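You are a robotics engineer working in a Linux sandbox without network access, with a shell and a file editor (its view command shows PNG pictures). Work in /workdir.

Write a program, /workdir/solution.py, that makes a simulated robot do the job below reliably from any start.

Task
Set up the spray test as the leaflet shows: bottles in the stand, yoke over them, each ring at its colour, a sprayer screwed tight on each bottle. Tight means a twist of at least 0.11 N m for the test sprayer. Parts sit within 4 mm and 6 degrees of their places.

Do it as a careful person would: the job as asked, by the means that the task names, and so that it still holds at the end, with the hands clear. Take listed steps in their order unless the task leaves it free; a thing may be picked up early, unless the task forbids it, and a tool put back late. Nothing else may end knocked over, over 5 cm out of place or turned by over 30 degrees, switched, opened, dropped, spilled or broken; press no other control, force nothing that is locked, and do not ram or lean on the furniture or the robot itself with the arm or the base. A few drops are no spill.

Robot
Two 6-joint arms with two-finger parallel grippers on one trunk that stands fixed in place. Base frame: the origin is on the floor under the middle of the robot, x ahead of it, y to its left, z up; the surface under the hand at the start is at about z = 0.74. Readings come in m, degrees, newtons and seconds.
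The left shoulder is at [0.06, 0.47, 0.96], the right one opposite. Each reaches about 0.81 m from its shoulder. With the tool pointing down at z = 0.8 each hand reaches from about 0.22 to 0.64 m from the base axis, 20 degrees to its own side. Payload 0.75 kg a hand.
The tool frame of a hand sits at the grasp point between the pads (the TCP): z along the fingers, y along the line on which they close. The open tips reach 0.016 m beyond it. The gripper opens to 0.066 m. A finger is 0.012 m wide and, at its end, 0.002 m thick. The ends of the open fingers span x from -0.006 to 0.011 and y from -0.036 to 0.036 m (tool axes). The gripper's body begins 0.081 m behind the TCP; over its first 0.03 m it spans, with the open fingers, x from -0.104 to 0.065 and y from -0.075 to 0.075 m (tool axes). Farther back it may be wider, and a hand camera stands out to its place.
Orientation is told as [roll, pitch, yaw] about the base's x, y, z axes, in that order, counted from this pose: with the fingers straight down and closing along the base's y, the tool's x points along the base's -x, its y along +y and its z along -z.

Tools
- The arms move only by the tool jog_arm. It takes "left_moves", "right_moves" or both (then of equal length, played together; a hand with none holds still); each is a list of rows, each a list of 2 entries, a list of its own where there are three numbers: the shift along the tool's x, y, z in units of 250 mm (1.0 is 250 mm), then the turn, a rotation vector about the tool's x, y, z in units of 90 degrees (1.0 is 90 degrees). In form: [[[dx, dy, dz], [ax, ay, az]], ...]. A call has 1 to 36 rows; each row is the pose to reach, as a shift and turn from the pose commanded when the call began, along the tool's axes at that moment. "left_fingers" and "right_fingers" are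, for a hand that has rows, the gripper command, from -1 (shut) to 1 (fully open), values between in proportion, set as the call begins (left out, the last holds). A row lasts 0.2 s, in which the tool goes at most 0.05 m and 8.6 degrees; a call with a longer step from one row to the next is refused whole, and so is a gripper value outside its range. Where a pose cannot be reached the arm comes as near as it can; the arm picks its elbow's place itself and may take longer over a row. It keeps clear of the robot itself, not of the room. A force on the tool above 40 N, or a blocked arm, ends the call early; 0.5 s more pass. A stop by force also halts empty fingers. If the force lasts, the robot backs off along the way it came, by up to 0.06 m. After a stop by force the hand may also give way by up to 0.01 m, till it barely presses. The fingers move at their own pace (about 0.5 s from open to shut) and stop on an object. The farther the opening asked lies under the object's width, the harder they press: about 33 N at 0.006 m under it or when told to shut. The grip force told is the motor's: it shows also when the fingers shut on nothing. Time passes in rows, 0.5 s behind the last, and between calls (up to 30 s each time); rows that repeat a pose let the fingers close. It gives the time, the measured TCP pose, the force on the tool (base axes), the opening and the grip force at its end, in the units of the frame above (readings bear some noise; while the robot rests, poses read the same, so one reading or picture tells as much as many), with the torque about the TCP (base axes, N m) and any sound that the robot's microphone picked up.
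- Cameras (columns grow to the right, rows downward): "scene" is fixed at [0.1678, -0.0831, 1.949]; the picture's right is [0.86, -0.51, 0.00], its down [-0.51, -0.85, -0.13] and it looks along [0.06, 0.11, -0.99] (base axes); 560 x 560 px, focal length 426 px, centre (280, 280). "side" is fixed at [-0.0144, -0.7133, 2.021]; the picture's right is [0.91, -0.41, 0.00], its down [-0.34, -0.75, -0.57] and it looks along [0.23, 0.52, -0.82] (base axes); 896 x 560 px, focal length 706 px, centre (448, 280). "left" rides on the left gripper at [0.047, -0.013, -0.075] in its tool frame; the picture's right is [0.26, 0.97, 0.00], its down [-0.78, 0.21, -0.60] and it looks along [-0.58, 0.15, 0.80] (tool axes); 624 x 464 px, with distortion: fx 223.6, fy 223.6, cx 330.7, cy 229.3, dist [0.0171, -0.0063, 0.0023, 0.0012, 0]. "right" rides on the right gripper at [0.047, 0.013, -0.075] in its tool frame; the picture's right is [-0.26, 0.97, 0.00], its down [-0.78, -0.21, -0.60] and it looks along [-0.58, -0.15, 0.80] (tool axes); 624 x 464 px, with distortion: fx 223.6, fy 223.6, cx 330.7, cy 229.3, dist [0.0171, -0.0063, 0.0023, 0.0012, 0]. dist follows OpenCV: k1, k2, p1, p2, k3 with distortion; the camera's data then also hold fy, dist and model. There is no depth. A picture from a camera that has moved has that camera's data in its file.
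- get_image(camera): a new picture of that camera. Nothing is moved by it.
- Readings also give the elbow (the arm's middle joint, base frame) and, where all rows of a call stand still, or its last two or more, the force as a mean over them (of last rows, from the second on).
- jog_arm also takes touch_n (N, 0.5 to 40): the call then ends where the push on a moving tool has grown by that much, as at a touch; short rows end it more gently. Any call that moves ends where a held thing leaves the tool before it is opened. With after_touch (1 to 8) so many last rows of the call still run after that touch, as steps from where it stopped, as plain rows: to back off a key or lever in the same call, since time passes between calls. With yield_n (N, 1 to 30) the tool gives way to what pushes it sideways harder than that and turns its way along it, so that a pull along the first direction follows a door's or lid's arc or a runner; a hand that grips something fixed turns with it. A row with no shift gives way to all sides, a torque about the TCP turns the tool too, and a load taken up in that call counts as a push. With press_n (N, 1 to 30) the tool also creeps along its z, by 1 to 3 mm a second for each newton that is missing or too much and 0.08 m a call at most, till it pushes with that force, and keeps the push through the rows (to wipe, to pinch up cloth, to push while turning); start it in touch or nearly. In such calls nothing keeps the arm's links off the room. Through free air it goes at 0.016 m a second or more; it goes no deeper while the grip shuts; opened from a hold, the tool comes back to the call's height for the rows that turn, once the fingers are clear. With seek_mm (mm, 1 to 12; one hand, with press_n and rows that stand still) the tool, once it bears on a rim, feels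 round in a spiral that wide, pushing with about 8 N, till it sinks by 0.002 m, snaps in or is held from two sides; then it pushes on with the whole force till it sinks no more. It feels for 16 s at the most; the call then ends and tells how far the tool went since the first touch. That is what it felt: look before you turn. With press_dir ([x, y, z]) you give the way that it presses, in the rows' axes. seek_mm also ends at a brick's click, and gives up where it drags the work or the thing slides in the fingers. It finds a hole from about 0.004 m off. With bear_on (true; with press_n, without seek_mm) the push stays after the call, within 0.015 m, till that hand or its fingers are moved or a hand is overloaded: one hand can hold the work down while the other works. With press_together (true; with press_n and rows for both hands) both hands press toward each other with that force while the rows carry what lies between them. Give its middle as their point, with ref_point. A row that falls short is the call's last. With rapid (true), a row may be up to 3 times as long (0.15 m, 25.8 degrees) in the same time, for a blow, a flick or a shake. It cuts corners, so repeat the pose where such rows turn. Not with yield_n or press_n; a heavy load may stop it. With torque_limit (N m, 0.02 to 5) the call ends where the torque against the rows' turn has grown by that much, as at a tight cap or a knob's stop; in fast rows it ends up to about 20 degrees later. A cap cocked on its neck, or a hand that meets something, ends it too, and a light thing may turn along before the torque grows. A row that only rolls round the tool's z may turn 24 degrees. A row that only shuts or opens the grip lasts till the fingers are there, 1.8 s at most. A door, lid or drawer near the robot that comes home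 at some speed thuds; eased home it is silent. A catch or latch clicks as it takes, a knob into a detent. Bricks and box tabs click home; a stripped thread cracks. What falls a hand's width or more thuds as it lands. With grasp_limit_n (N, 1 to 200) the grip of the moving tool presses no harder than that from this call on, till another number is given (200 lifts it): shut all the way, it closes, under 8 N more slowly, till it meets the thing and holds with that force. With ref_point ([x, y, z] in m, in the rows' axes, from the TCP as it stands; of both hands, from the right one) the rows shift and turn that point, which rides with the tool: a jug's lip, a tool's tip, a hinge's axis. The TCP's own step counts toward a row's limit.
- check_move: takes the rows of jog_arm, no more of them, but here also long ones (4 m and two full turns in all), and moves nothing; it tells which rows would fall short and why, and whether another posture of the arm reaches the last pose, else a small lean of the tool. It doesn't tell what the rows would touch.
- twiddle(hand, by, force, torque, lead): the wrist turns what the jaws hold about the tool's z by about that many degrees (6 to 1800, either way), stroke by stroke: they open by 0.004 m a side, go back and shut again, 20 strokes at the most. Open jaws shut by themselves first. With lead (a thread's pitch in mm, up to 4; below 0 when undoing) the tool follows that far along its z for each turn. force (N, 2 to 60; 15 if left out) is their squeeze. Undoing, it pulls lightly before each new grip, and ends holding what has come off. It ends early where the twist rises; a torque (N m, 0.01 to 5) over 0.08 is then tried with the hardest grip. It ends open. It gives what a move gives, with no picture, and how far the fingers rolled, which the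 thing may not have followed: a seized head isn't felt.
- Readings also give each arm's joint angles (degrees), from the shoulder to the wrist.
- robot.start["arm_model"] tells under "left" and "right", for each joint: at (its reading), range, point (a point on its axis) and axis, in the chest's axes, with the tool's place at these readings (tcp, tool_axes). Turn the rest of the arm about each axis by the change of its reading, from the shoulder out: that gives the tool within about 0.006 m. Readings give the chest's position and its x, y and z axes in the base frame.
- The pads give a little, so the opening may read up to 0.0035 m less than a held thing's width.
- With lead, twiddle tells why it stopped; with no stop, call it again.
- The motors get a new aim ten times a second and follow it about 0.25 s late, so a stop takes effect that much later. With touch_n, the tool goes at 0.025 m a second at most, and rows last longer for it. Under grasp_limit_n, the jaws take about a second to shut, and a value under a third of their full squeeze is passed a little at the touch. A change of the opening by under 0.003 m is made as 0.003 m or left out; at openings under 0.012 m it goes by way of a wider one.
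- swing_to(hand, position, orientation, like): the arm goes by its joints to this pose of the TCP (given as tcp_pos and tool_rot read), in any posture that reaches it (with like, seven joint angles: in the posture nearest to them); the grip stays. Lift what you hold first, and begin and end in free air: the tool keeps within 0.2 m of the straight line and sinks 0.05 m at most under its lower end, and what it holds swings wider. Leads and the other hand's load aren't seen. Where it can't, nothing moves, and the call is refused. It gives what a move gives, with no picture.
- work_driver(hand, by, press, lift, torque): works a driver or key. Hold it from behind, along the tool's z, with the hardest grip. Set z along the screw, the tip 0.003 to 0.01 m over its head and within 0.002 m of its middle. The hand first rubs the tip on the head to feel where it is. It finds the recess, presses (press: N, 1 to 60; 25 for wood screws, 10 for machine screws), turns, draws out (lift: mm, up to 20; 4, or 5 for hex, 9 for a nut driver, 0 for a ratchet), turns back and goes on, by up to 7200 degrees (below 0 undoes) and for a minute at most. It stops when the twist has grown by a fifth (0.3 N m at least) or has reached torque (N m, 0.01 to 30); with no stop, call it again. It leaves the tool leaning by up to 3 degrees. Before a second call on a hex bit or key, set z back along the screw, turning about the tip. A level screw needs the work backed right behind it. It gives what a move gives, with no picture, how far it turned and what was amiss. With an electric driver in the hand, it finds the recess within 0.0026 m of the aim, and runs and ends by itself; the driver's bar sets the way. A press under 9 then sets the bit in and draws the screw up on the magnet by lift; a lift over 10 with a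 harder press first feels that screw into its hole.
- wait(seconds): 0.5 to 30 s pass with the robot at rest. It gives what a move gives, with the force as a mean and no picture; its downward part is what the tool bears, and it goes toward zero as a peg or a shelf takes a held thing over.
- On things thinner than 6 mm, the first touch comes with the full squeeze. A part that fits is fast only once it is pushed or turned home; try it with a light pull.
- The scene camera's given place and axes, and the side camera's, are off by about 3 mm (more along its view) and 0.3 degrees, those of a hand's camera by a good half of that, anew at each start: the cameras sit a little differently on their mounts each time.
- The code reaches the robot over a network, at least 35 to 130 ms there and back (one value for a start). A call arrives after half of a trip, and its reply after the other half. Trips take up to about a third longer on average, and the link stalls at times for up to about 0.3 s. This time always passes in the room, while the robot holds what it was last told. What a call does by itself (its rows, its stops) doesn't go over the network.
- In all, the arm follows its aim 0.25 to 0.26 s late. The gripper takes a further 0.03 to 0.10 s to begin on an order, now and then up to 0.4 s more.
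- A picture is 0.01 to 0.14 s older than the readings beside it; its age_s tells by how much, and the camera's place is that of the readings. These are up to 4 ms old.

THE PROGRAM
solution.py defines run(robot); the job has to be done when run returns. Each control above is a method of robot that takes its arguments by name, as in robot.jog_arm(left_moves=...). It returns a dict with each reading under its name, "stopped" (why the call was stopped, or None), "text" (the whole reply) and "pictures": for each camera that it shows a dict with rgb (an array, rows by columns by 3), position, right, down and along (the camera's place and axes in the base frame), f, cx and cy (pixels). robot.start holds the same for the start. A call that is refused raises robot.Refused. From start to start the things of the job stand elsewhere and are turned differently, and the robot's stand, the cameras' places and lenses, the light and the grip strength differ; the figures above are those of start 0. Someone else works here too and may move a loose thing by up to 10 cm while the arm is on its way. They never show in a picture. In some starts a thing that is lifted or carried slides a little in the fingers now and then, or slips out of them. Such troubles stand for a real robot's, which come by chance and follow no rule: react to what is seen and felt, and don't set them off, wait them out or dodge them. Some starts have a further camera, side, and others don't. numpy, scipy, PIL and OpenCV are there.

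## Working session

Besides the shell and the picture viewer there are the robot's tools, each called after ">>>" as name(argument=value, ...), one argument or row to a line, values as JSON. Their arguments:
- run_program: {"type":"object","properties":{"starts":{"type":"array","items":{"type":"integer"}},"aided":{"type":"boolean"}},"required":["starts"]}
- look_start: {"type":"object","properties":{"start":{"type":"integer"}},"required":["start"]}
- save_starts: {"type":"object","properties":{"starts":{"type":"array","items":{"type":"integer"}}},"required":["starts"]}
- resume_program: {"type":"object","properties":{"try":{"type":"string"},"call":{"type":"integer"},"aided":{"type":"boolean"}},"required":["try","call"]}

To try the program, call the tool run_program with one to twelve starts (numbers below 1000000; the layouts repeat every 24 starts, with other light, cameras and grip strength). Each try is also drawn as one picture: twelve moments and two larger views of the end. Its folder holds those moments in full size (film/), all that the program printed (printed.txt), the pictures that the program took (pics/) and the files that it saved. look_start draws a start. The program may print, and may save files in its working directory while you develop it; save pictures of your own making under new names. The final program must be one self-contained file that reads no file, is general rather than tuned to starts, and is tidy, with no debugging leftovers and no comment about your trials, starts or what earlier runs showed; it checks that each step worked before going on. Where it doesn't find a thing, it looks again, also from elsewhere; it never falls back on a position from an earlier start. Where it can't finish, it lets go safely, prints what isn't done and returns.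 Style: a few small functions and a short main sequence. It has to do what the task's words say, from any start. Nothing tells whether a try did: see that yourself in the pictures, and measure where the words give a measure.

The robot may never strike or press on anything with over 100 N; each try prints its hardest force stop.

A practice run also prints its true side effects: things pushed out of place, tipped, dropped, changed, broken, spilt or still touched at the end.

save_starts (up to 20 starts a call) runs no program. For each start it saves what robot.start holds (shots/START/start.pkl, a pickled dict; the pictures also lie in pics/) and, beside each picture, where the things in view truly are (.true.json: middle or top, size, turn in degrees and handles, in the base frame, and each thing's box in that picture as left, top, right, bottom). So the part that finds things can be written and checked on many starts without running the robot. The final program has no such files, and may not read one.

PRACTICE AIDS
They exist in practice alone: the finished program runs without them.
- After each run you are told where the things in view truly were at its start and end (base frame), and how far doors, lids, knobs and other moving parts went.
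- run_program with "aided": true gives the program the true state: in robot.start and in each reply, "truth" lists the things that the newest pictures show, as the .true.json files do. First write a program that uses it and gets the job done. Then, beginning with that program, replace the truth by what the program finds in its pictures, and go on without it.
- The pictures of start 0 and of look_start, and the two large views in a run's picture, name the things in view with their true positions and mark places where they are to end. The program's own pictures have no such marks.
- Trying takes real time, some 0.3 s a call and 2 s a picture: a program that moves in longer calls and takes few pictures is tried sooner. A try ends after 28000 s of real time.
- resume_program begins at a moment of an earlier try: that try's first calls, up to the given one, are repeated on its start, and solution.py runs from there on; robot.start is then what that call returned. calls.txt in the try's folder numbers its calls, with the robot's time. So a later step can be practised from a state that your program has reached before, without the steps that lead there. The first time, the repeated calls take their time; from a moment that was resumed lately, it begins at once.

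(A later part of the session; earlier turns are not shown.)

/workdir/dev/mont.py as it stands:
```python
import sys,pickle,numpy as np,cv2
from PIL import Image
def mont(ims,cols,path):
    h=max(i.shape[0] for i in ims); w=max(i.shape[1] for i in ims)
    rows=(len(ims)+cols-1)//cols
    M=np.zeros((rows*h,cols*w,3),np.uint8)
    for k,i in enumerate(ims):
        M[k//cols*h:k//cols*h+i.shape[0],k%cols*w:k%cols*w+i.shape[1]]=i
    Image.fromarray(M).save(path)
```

View /workdir/tmp/sc0.png

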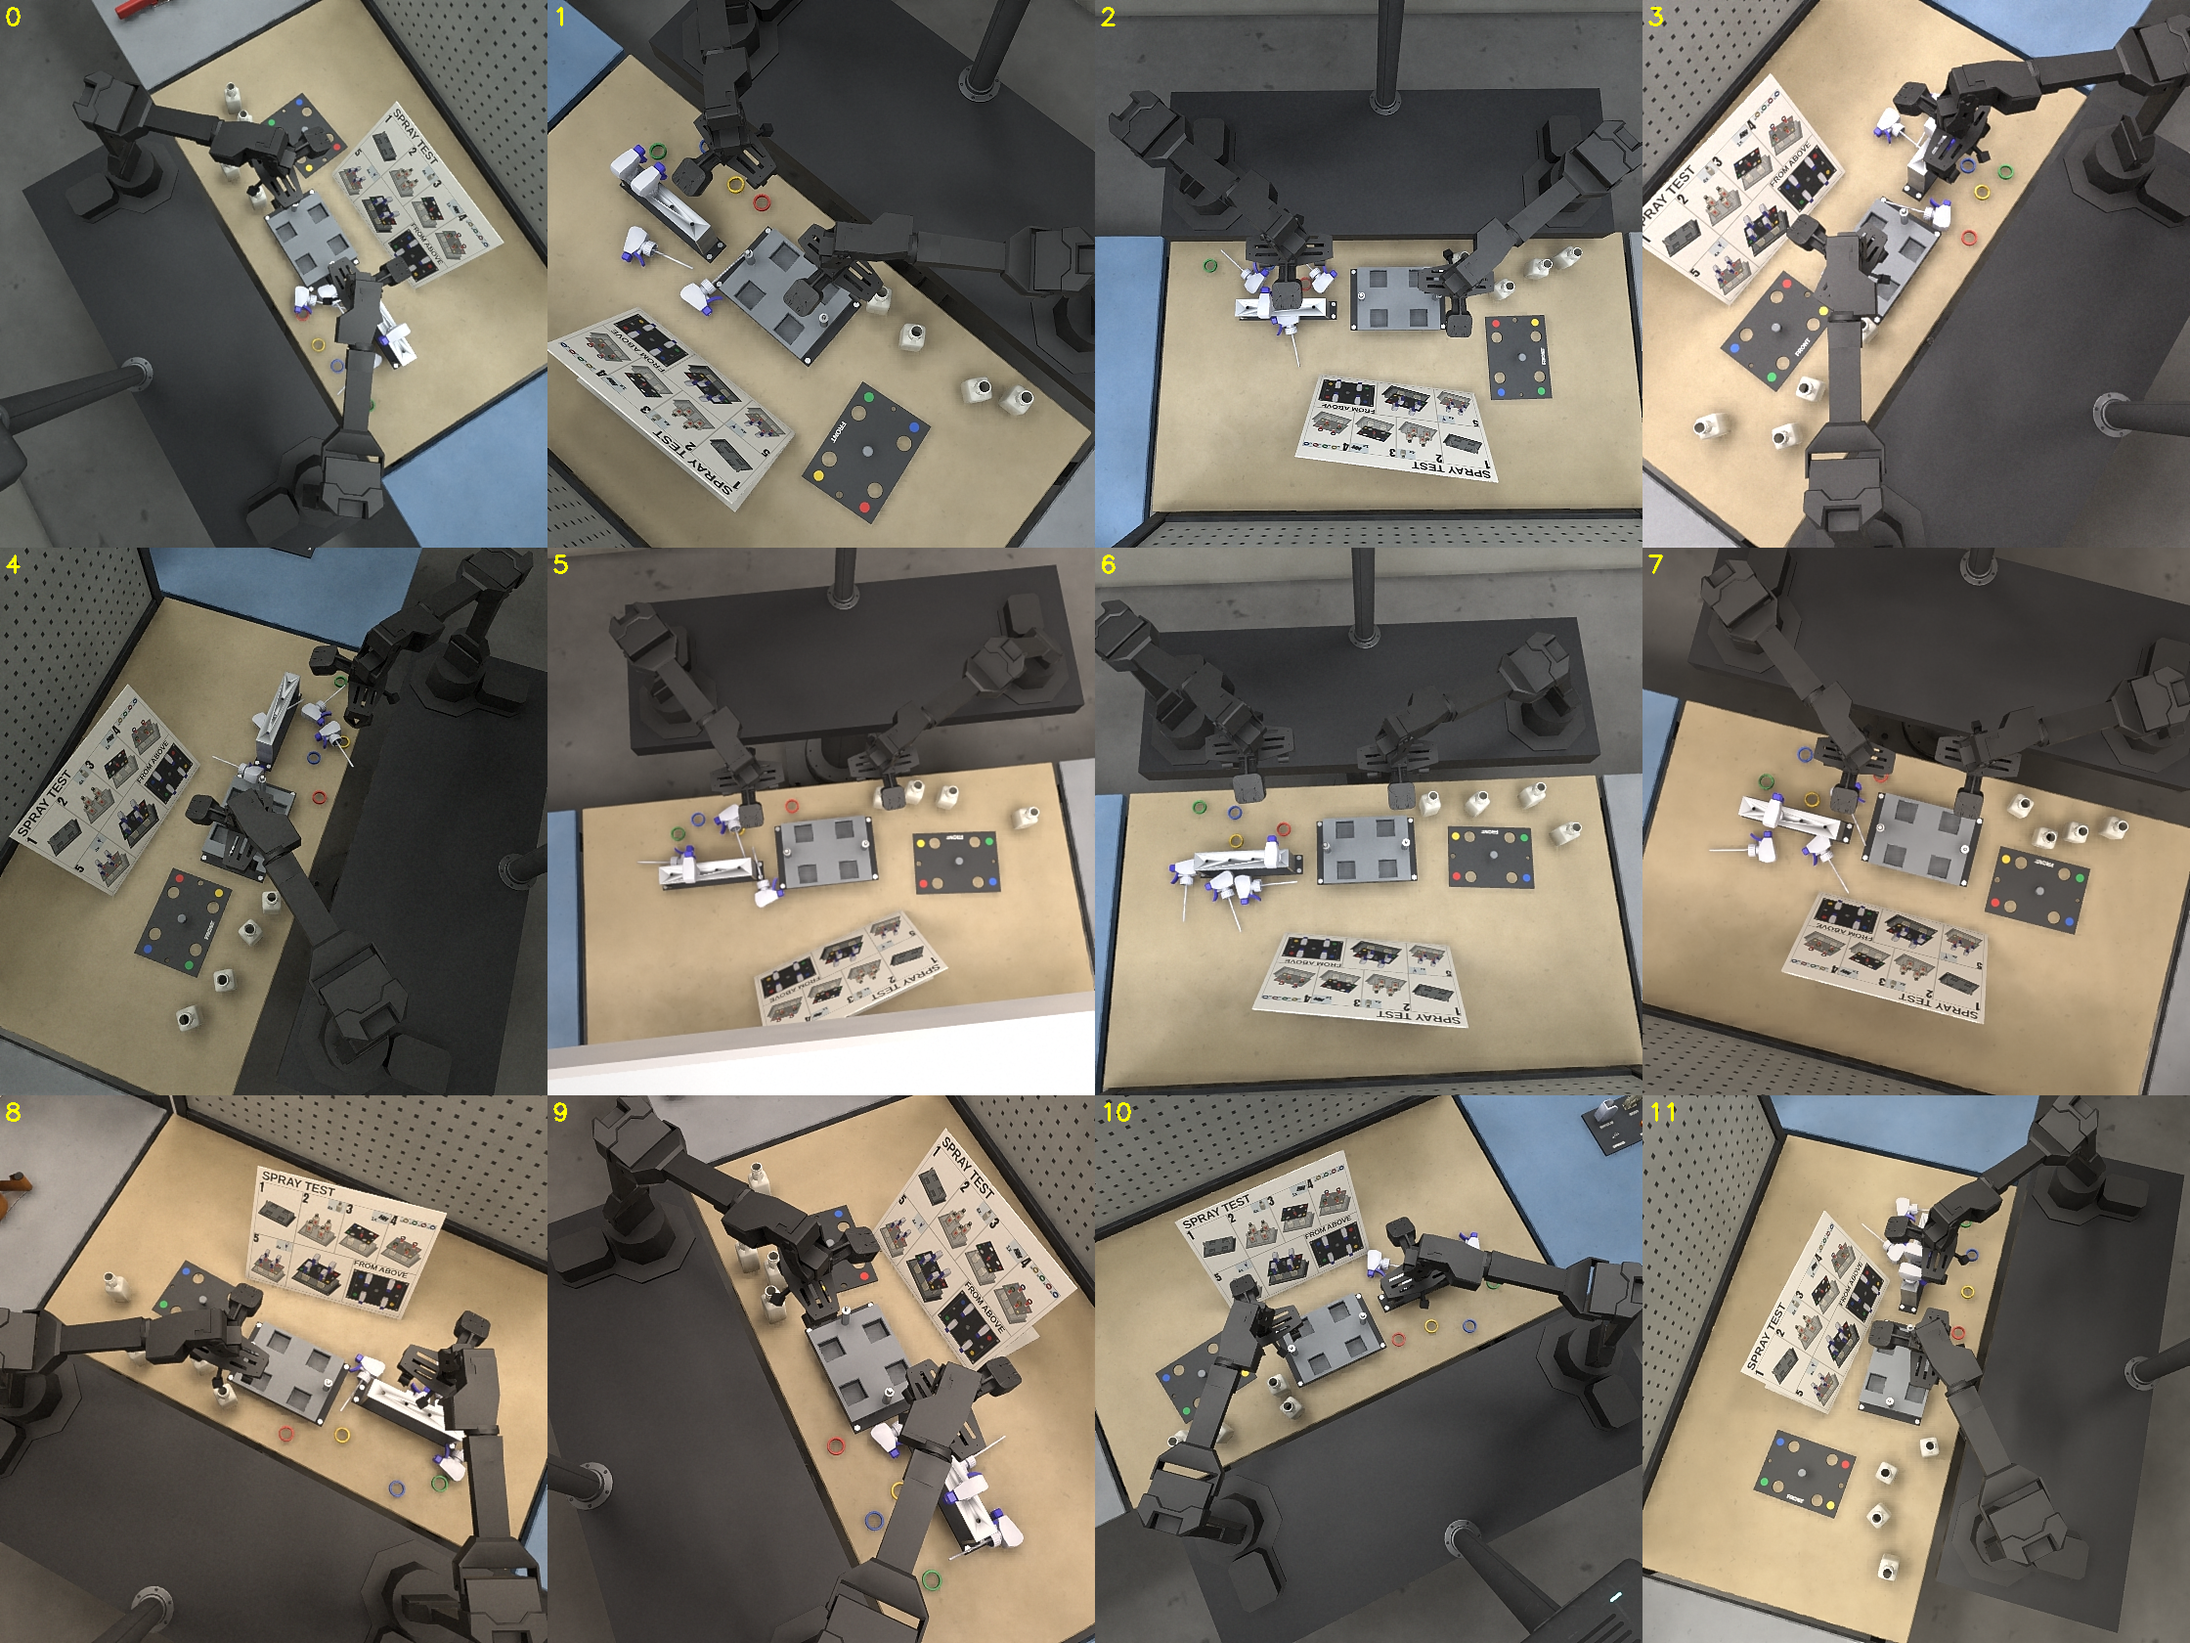

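```bash
cd /workdir; cat > dev/truth.py <<'E'
import json,glob
def things(s):
    out={}
    for f in glob.glob(f'/workdir/shots/{s}/pics/*.true.json'):
        for t in json.load(open(f))['things']:
            out[(t['name'],tuple(t['centre']))]=t
    return list(out.values())
E
python3 - <<'E'
import sys; sys.path.insert(0,'dev')
from truth import *
for s in range(32):
    T=things(s)
    print('---',s)
    for t in sorted(T,key=lambda t:(t['name'],t['centre'][1])):
        if 'sprayer' in t['name']: print('   spr',t['centre'],t['yaw'],t['tilt'],t['foot_top_z'],t['size'] if t['size']!=[0.032,0.076,0.16] else '')
    print('   yoke',[(t['centre'],t['yaw'],t['size']) for t in T if 'yoke' in t['name']], set(t['name'] for t in T)-{'neck yoke','square test bottle','test sprayer','leaflet','blue lane ring','red lane ring','green lane ring','yellow lane ring'})
E
```

```text
--- 0
   spr [0.294, -0.303, 0.757] 28.0 92 [0.738, 0.776] 
   spr [0.413, -0.253, 0.837] -90.0 0 [0.757, 0.917] 
   spr [0.357, -0.133, 0.775] -119.0 107 [0.731, 0.819] 
   spr [0.31, -0.095, 0.757] 37.0 89 [0.733, 0.78] 
   yoke [([0.543, 0.369, 0.76], -83.0, [0.224, 0.164, 0.04])] set()
--- 1
   spr [0.413, -0.409, 0.837] -90.0 0 [0.757, 0.917] 
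   spr [0.413, -0.353, 0.837] -90.0 0 [0.757, 0.917] 
   spr [0.507, -0.28, 0.757] -63.0 92 [0.738, 0.776] 
   spr [0.463, -0.146, 0.755] 75.0 91 [0.734, 0.777] 
   yoke [([0.526, 0.31, 0.76], 7.0, [0.224, 0.164, 0.04])] set()
--- 2
   spr [0.247, -0.404, 0.756] -42.0 90 [0.737, 0.776] 
   spr [0.363, -0.303, 0.837] -90.0 0 [0.757, 0.917] 
   spr [0.449, -0.266, 0.754] 0.0 81 [0.725, 0.782] 
   spr [0.245, -0.21, 0.757] 54.0 92 [0.738, 0.776] 
   yoke [([0.501, 0.356, 0.76], -179.0, [0.224, 0.164, 0.04])] set()
--- 3
   spr [0.493, -0.376, 0.758] -71.0 93 [0.738, 0.777] 
   spr [0.518, -0.303, 0.755] 73.0 91 [0.734, 0.777] 
   spr [0.413, -0.297, 0.837] -90.0 0 [0.757, 0.917] 
   spr [0.382, -0.172, 0.756] -79.0 91 [0.734, 0.778] 
   yoke [([0.484, 0.244, 0.76], -92.0, [0.224, 0.164, 0.04])] set()
--- 4
   spr [0.361, -0.349, 0.757] 76.0 92 [0.738, 0.776] 
   spr [0.472, -0.256, 0.769] 33.0 100 [0.738, 0.801] 
   spr [0.292, -0.212, 0.769] -11.0 102 [0.732, 0.806] 
   spr [0.531, -0.068, 0.761] -85.0 80 [0.712, 0.81] 
   yoke [([0.502, 0.365, 0.76], -90.0, [0.224, 0.164, 0.04])] set()
--- 5
   spr [0.467, -0.543, 0.754] -171.0 87 [0.727, 0.782] 
   spr [0.513, -0.453, 0.837] -90.0 0 [0.757, 0.917] 
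   spr [0.421, -0.357, 0.774] -149.0 106 [0.734, 0.814] 
   spr [0.534, -0.291, 0.757] -63.0 91 [0.737, 0.776] 
   yoke [([0.551, 0.223, 0.76], -94.0, [0.224, 0.164, 0.04])] set()
--- 6
   spr [0.477, -0.499, 0.757] -168.0 92 [0.738, 0.776] 
   spr [0.516, -0.383, 0.754] 3.0 84 [0.728, 0.78] 
   spr [0.478, -0.282, 0.754] 9.0 89 [0.732, 0.777] 
   spr [0.413, -0.241, 0.837] -90.0 0 [0.757, 0.917] 
   yoke [([0.42, 0.31, 0.76], -94.0, [0.224, 0.164, 0.04])] set()
--- 7
   spr [0.565, -0.384, 0.757] 117.0 92 [0.738, 0.776] 
   spr [0.463, -0.303, 0.837] -90.0 0 [0.757, 0.917] 
   spr [0.558, -0.172, 0.753] -21.0 84 [0.721, 0.784] 
   spr [0.421, -0.141, 0.757] 25.0 92 [0.738, 0.776] 
   yoke [([0.49, 0.33, 0.76], -90.0, [0.224, 0.164, 0.04])] set()
--- 8
   spr [0.411, -0.469, 0.757] -9.0 92 [0.738, 0.775] 
   spr [0.534, -0.374, 0.755] -67.0 91 [0.734, 0.777] 
   spr [0.473, -0.285, 0.754] 15.0 86 [0.726, 0.782] 
   spr [0.437, -0.182, 0.756] 50.0 92 [0.736, 0.776] 
   yoke [([0.456, 0.257, 0.76], -94.0, [0.224, 0.164, 0.04])] set()
--- 9
   spr [0.43, -0.395, 0.771] 11.0 103 [0.735, 0.806] 
   spr [0.413, -0.303, 0.837] -90.0 0 [0.757, 0.917] 
   spr [0.512, -0.255, 0.754] 0.0 83 [0.728, 0.78] 
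   spr [0.413, -0.138, 0.765] -161.0 98 [0.736, 0.793] 
   yoke [([0.445, 0.327, 0.76], -96.0, [0.224, 0.164, 0.04])] set()
--- 10
   spr [0.494, -0.348, 0.757] -111.0 92 [0.738, 0.776] 
   spr [0.413, -0.253, 0.837] -90.0 0 [0.757, 0.917] 
   spr [0.413, -0.197, 0.837] -90.0 0 [0.757, 0.917] 
   spr [0.498, -0.166, 0.757] 65.0 92 [0.738, 0.776] 
   yoke [([0.444, 0.425, 0.76], -81.0, [0.224, 0.164, 0.04])] set()
--- 11
   spr [0.457, -0.35, 0.757] 22.0 92 [0.738, 0.776] 
   spr [0.543, -0.237, 0.757] 166.0 92 [0.738, 0.776] 
   spr [0.413, -0.147, 0.837] -90.0 0 [0.757, 0.917] 
   spr [0.413, -0.091, 0.837] -90.0 0 [0.757, 0.917] 
   yoke [([0.561, 0.456, 0.76], 176.0, [0.224, 0.164, 0.04])] set()
--- 12
   spr [0.506, -0.38, 0.757] 11.0 92 [0.738, 0.776] 
   spr [0.413, -0.353, 0.837] -90.0 0 [0.757, 0.917] 
   spr [0.53, -0.217, 0.757] -116.0 92 [0.738, 0.776] 
   spr [0.468, -0.135, 0.757] 9.0 92 [0.738, 0.776] 
   yoke [([0.446, 0.262, 0.76], -80.0, [0.224, 0.164, 0.04])] set()
--- 13
   spr [0.501, -0.352, 0.757] -90.0 92 [0.738, 0.776] 
   spr [0.413, -0.303, 0.837] -90.0 0 [0.757, 0.917] 
   spr [0.499, -0.199, 0.752] 2.0 82 [0.716, 0.787] 
   spr [0.467, -0.107, 0.755] 90.0 91 [0.734, 0.777] 
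   yoke [([0.419, 0.298, 0.76], 83.0, [0.224, 0.164, 0.04])] set()
--- 14
   spr [0.382, -0.401, 0.757] 12.0 92 [0.738, 0.776] 
   spr [0.345, -0.318, 0.757] 75.0 84 [0.723, 0.791] 
   spr [0.461, -0.254, 0.757] 101.0 92 [0.738, 0.776] 
   spr [0.365, -0.135, 0.771] -139.0 103 [0.737, 0.806] 
   yoke [([0.393, 0.325, 0.76], -103.0, [0.224, 0.164, 0.04])] set()
--- 15
   spr [0.516, -0.297, 0.757] -74.0 92 [0.738, 0.776] 
   spr [0.413, -0.253, 0.837] -90.0 0 [0.757, 0.917] 
   spr [0.508, -0.119, 0.752] -23.0 84 [0.72, 0.785] 
   spr [0.437, -0.081, 0.756] -75.0 90 [0.737, 0.776] 
   yoke [([0.451, 0.382, 0.76], -81.0, [0.224, 0.164, 0.04])] set()
--- 16
   spr [0.463, -0.459, 0.837] -90.0 0 [0.757, 0.917] 
   spr [0.548, -0.349, 0.754] -6.0 89 [0.732, 0.777] 
   spr [0.418, -0.287, 0.756] -179.0 90 [0.736, 0.777] 
   spr [0.537, -0.22, 0.757] 21.0 92 [0.738, 0.776] 
   yoke [([0.555, 0.301, 0.76], -154.0, [0.224, 0.164, 0.04])] set()
--- 17
   spr [0.494, -0.239, 0.765] -32.0 99 [0.736, 0.794] 
   spr [0.341, -0.201, 0.769] -33.0 102 [0.736, 0.802] 
   spr [0.463, -0.147, 0.837] -90.0 0 [0.757, 0.917] 
   spr [0.459, -0.002, 0.812] 117.0 26 [0.732, 0.892] 
   yoke [([0.48, 0.43, 0.76], -84.0, [0.224, 0.164, 0.04])] set()
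--- 18
   spr [0.453, -0.359, 0.755] 175.0 86 [0.726, 0.783] 
   spr [0.513, -0.253, 0.837] -90.0 0 [0.757, 0.917] 
   spr [0.416, -0.198, 0.774] -36.0 106 [0.735, 0.814] 
   spr [0.403, -0.079, 0.757] -21.0 92 [0.738, 0.776] 
   yoke [([0.559, 0.356, 0.76], -113.0, [0.224, 0.164, 0.04])] set()
--- 19
   spr [0.413, -0.359, 0.837] -90.0 0 [0.757, 0.917] 
   spr [0.505, -0.34, 0.753] -1.0 82 [0.726, 0.781] 
   spr [0.499, -0.254, 0.757] 27.0 88 [0.731, 0.782] 
   spr [0.485, -0.174, 0.752] -129.0 81 [0.715, 0.789] 
   yoke [([0.44, 0.373, 0.76], -85.0, [0.224, 0.164, 0.04])] set()
--- 20
   spr [0.578, -0.411, 0.757] -73.0 92 [0.738, 0.776] 
   spr [0.513, -0.353, 0.837] -90.0 0 [0.757, 0.917] 
   spr [0.513, -0.297, 0.837] -90.0 0 [0.757, 0.917] 
   spr [0.603, -0.249, 0.757] 88.0 92 [0.738, 0.776] 
   yoke [([0.544, 0.307, 0.76], -95.0, [0.224, 0.164, 0.04])] set()
--- 21
   spr [0.387, -0.303, 0.757] 117.0 84 [0.73, 0.784] 
   spr [0.469, -0.19, 0.758] -90.0 93 [0.738, 0.778] 
   spr [0.363, -0.147, 0.837] -90.0 0 [0.757, 0.917] 
   spr [0.455, -0.071, 0.755] -174.0 91 [0.734, 0.777] 
   yoke [([0.411, 0.435, 0.76], -95.0, [0.224, 0.164, 0.04])] set()
--- 22
   spr [0.461, -0.316, 0.767] 144.0 96 [0.733, 0.8] 
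   spr [0.613, -0.231, 0.757] 99.0 92 [0.738, 0.776] 
   spr [0.455, -0.145, 0.755] 179.0 90 [0.734, 0.776] 
   spr [0.43, -0.085, 0.766] -14.0 100 [0.736, 0.796] 
   yoke [([0.542, 0.403, 0.76], -88.0, [0.224, 0.164, 0.04])] set()
--- 23
   spr [0.572, -0.419, 0.755] -33.0 90 [0.734, 0.775] 
   spr [0.611, -0.361, 0.76] 158.0 95 [0.737, 0.784] 
   spr [0.618, -0.256, 0.757] -46.0 92 [0.738, 0.776] 
   spr [0.667, -0.192, 0.757] 110.0 92 [0.738, 0.776] 
   yoke [([0.565, 0.196, 0.76], -115.0, [0.224, 0.164, 0.04])] set()
--- 24
   spr [0.294, -0.303, 0.757] 28.0 92 [0.738, 0.776] 
   spr [0.413, -0.253, 0.837] -90.0 0 [0.757, 0.917] 
   spr [0.357, -0.133, 0.775] -119.0 107 [0.731, 0.819] 
   spr [0.31, -0.095, 0.757] 37.0 89 [0.733, 0.78] 
   yoke [([0.543, 0.369, 0.76], -83.0, [0.224, 0.164, 0.04])] set()
--- 25
   spr [0.413, -0.409, 0.837] -90.0 0 [0.757, 0.917] 
   spr [0.413, -0.353, 0.837] -90.0 0 [0.757, 0.917] 
   spr [0.507, -0.28, 0.757] -63.0 92 [0.738, 0.776] 
   spr [0.463, -0.146, 0.755] 75.0 91 [0.734, 0.777] 
   yoke [([0.526, 0.31, 0.76], 7.0, [0.224, 0.164, 0.04])] set()
--- 26
   spr [0.247, -0.404, 0.756] -42.0 90 [0.737, 0.776] 
   spr [0.363, -0.303, 0.837] -90.0 0 [0.757, 0.917] 
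   spr [0.449, -0.266, 0.754] 0.0 81 [0.725, 0.782] 
   spr [0.245, -0.21, 0.757] 54.0 92 [0.738, 0.776] 
   yoke [([0.501, 0.356, 0.76], -179.0, [0.224, 0.164, 0.04])] set()
--- 27
   spr [0.493, -0.376, 0.758] -71.0 93 [0.738, 0.777] 
   spr [0.518, -0.303, 0.755] 73.0 91 [0.734, 0.777] 
   spr [0.413, -0.297, 0.837] -90.0 0 [0.757, 0.917] 
   spr [0.382, -0.172, 0.756] -79.0 91 [0.734, 0.778] 
   yoke [([0.484, 0.244, 0.76], -92.0, [0.224, 0.164, 0.04])] set()
--- 28
   spr [0.361, -0.349, 0.757] 76.0 92 [0.738, 0.776] 
   spr [0.472, -0.256, 0.769] 33.0 100 [0.738, 0.801] 
   spr [0.292, -0.212, 0.769] -11.0 102 [0.732, 0.806] 
   spr [0.531, -0.068, 0.761] -85.0 80 [0.712, 0.81] 
   yoke [([0.502, 0.365, 0.76], -90.0, [0.224, 0.164, 0.04])] set()
--- 29
   spr [0.467, -0.543, 0.754] -171.0 87 [0.727, 0.782] 
   spr [0.513, -0.453, 0.837] -90.0 0 [0.757, 0.917] 
   spr [0.421, -0.357, 0.774] -149.0 106 [0.734, 0.814] 
   spr [0.534, -0.291, 0.757] -63.0 91 [0.737, 0.776] 
   yoke [([0.551, 0.223, 0.76], -94.0, [0.224, 0.164, 0.04])] set()
--- 30
   spr [0.477, -0.499, 0.757] -168.0 92 [0.738, 0.776] 
   spr [0.516, -0.383, 0.754] 3.0 84 [0.728, 0.78] 
   spr [0.478, -0.282, 0.754] 9.0 89 [0.732, 0.777] 
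   spr [0.413, -0.241, 0.837] -90.0 0 [0.757, 0.917] 
   yoke [([0.42, 0.31, 0.76], -94.0, [0.224, 0.164, 0.04])] set()
--- 31
   spr [0.565, -0.384, 0.757] 117.0 92 [0.738, 0.776] 
   spr [0.463, -0.303, 0.837] -90.0 0 [0.757, 0.917] 
   spr [0.558, -0.172, 0.753] -21.0 84 [0.721, 0.784] 
   spr [0.421, -0.141, 0.757] 25.0 92 [0.738, 0.776] 
   yoke [([0.49, 0.33, 0.76], -90.0, [0.224, 0.164, 0.04])] set()
```

View /workdir/tmp/sc1.png

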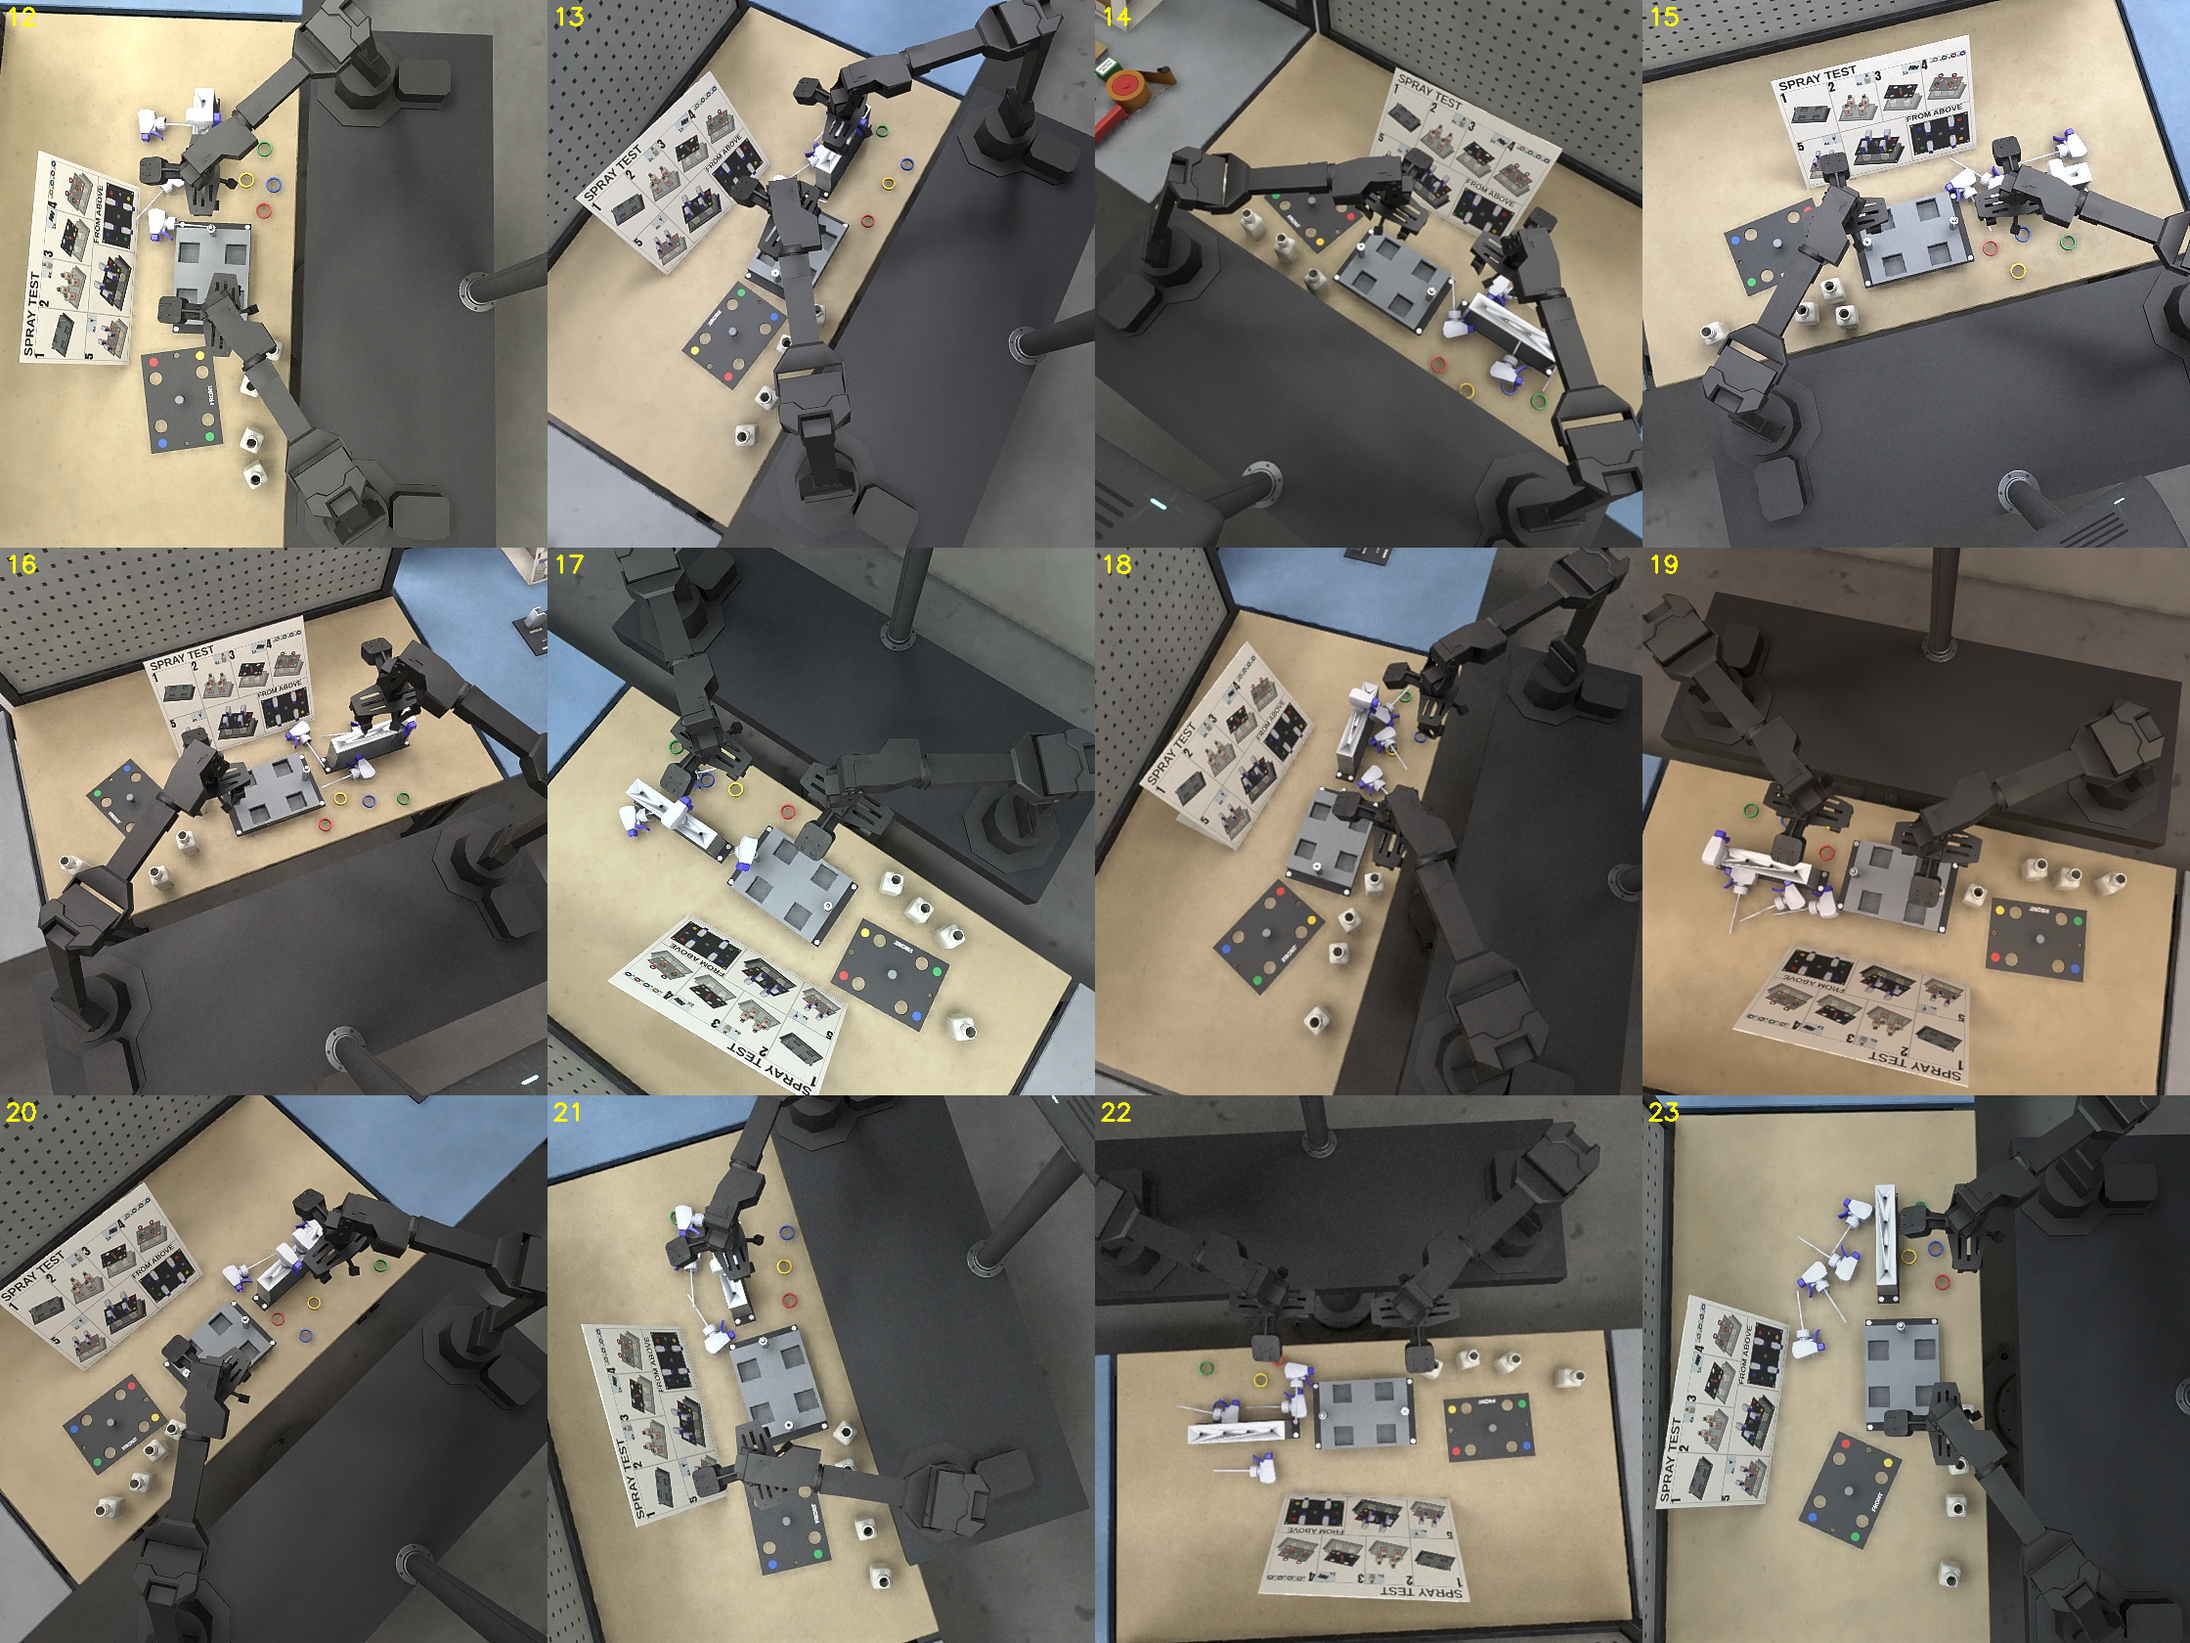

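>>> look_start(
  start=6,
)

```text
clock: 0.0
left_tcp_pos: [0.2858, 0.0482, 1.0687]
left_tool_rot: [0.6, 0.4, -0.1]
left_ft_force: [0.5, -0.9, 0.1]
left_ft_torque: [-0.01, 0.02, 0.04]
left_gripper_width: 0.0659
left_gripper_force: 0.1
left_joint angles: [61.8, 26.9, 0.0, 50.1, 0.1, 103.8, 61.7]
left_elbow: [0.1491, 0.304, 1.2011]
right_tcp_pos: [0.2841, -0.2112, 1.1359]
right_tool_rot: [-0.4, 0.3, 0.0]
right_ft_force: [0.3, 0.0, -0.1]
right_ft_torque: [-0.01, -0.04, 0.01]
right_gripper_width: 0.0659
right_gripper_force: 0.1
right_joint angles: [49.1, -1.2, 0.0, 76.8, 0.0, 104.9, 49.0]
right_elbow: [0.0949, -0.43, 1.2611]
chest position: [-0.0, -0.0001, 0.96]
chest axes: [[1.0, 0.0, 0.0], [0.0, 1.0, 0.0], [0.0, 0.0, 1.0]]
pictures: runs/003_start6/pics/000_scene.png, runs/003_start6/pics/000_right.png, runs/003_start6/pics/000_left.png, runs/003_start6/pics/000_side.png
```

```bash
cd /workdir; python3 - <<'E'
import sys; sys.path.insert(0,'dev')
from mont import *
ims=[]
for s in range(12):
    d=pickle.load(open(f'shots/{s}/start.pkl','rb'))
    im=d['pictures']['side']['rgb'].copy()
    cv2.putText(im,str(s),(5,25),0,0.8,(255,255,0),2)
    ims.append(im)
mont(ims,3,f'tmp/side0.png')
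E
```

```text
(no output)
```

View /workdir/tmp/side0.png

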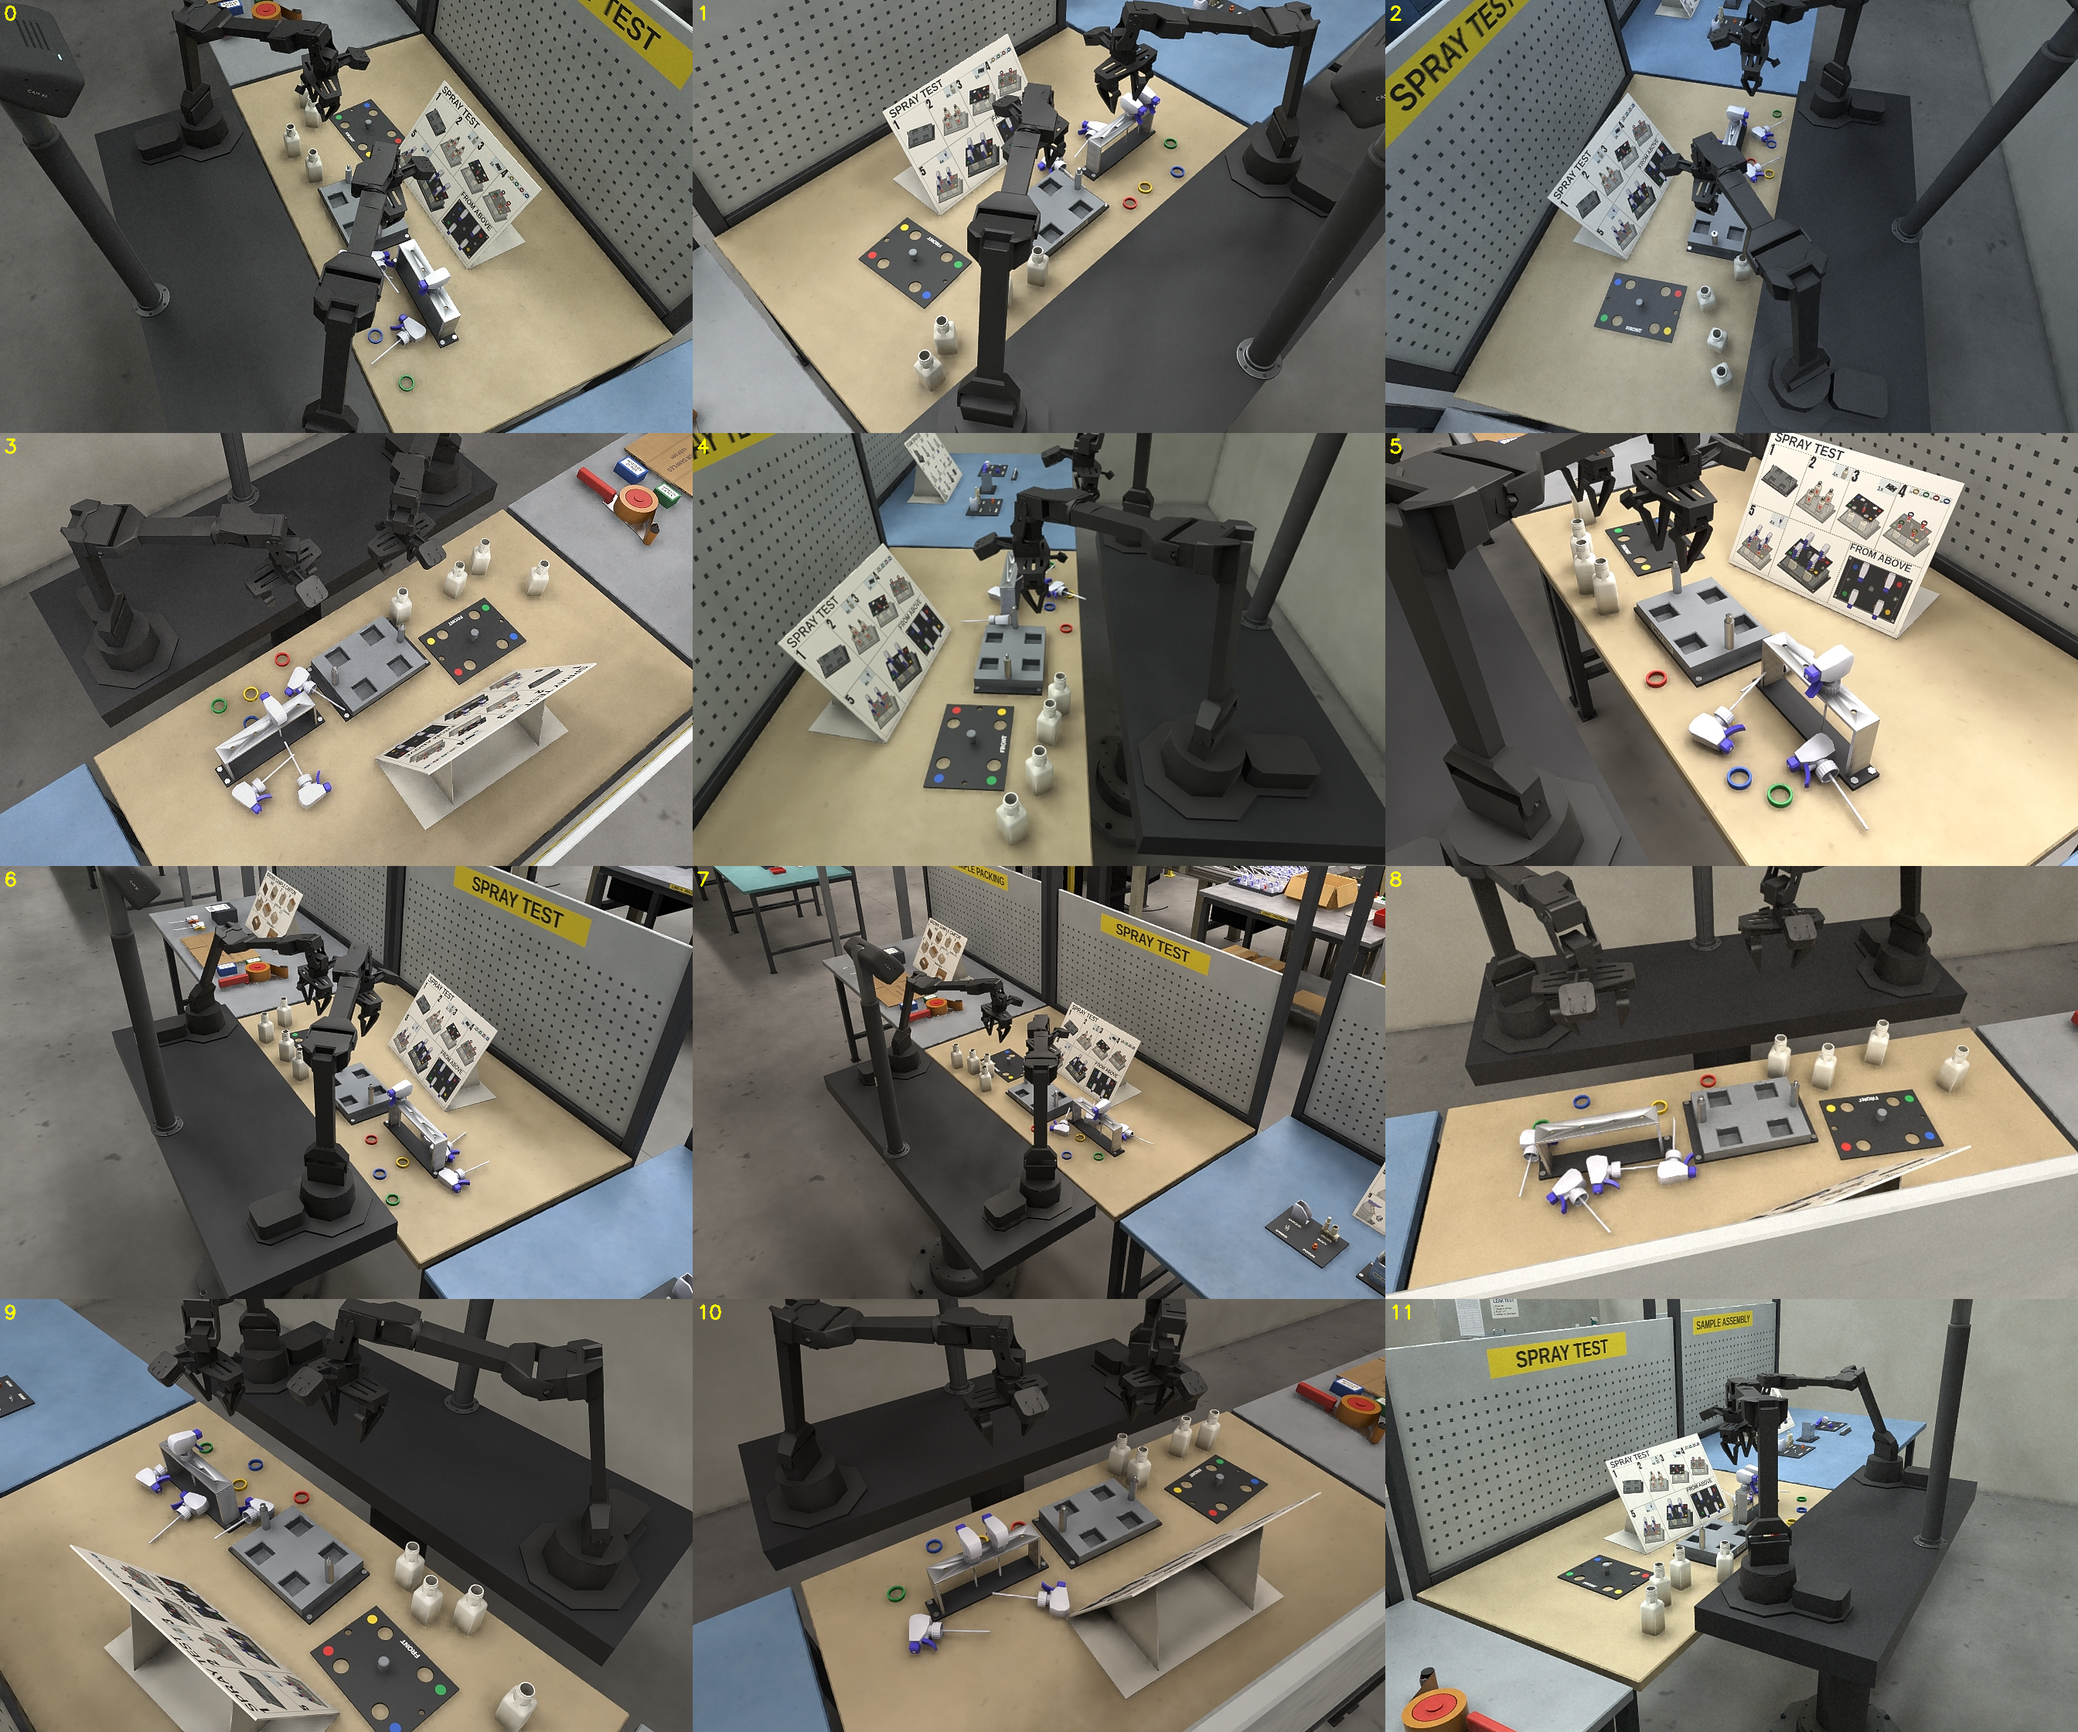

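View /workdir/runs/003_start6/pics/000_scene.png

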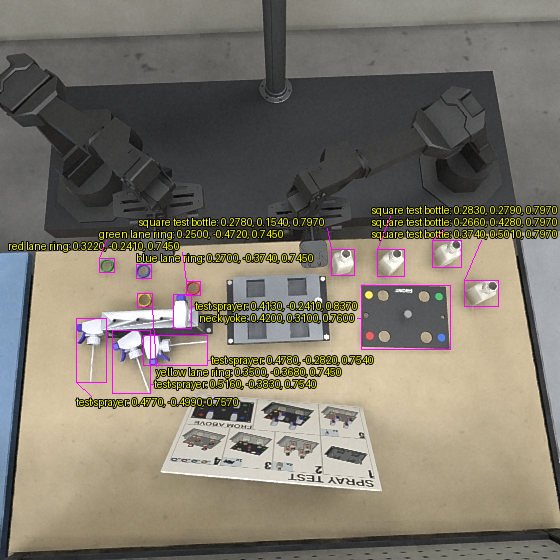

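```bash
cd /workdir; python3 - <<'E'
import sys; sys.path.insert(0,'dev')
from mont import *
d=pickle.load(open(f'shots/5/start.pkl','rb'))
im=d['pictures']['side']['rgb']
Image.fromarray(cv2.resize(im[0:540,220:780],None,fx=3,fy=3,interpolation=cv2.INTER_CUBIC)).save('tmp/a.png')
E
ls runs runs/003_start6 runs/003_start6/pics
```

```text
runs:
003_start6

runs/003_start6:
pics

runs/003_start6/pics:
000_left.json
000_left.png
000_right.json
000_right.png
000_scene.json
000_scene.png
000_side.json
000_side.png
```

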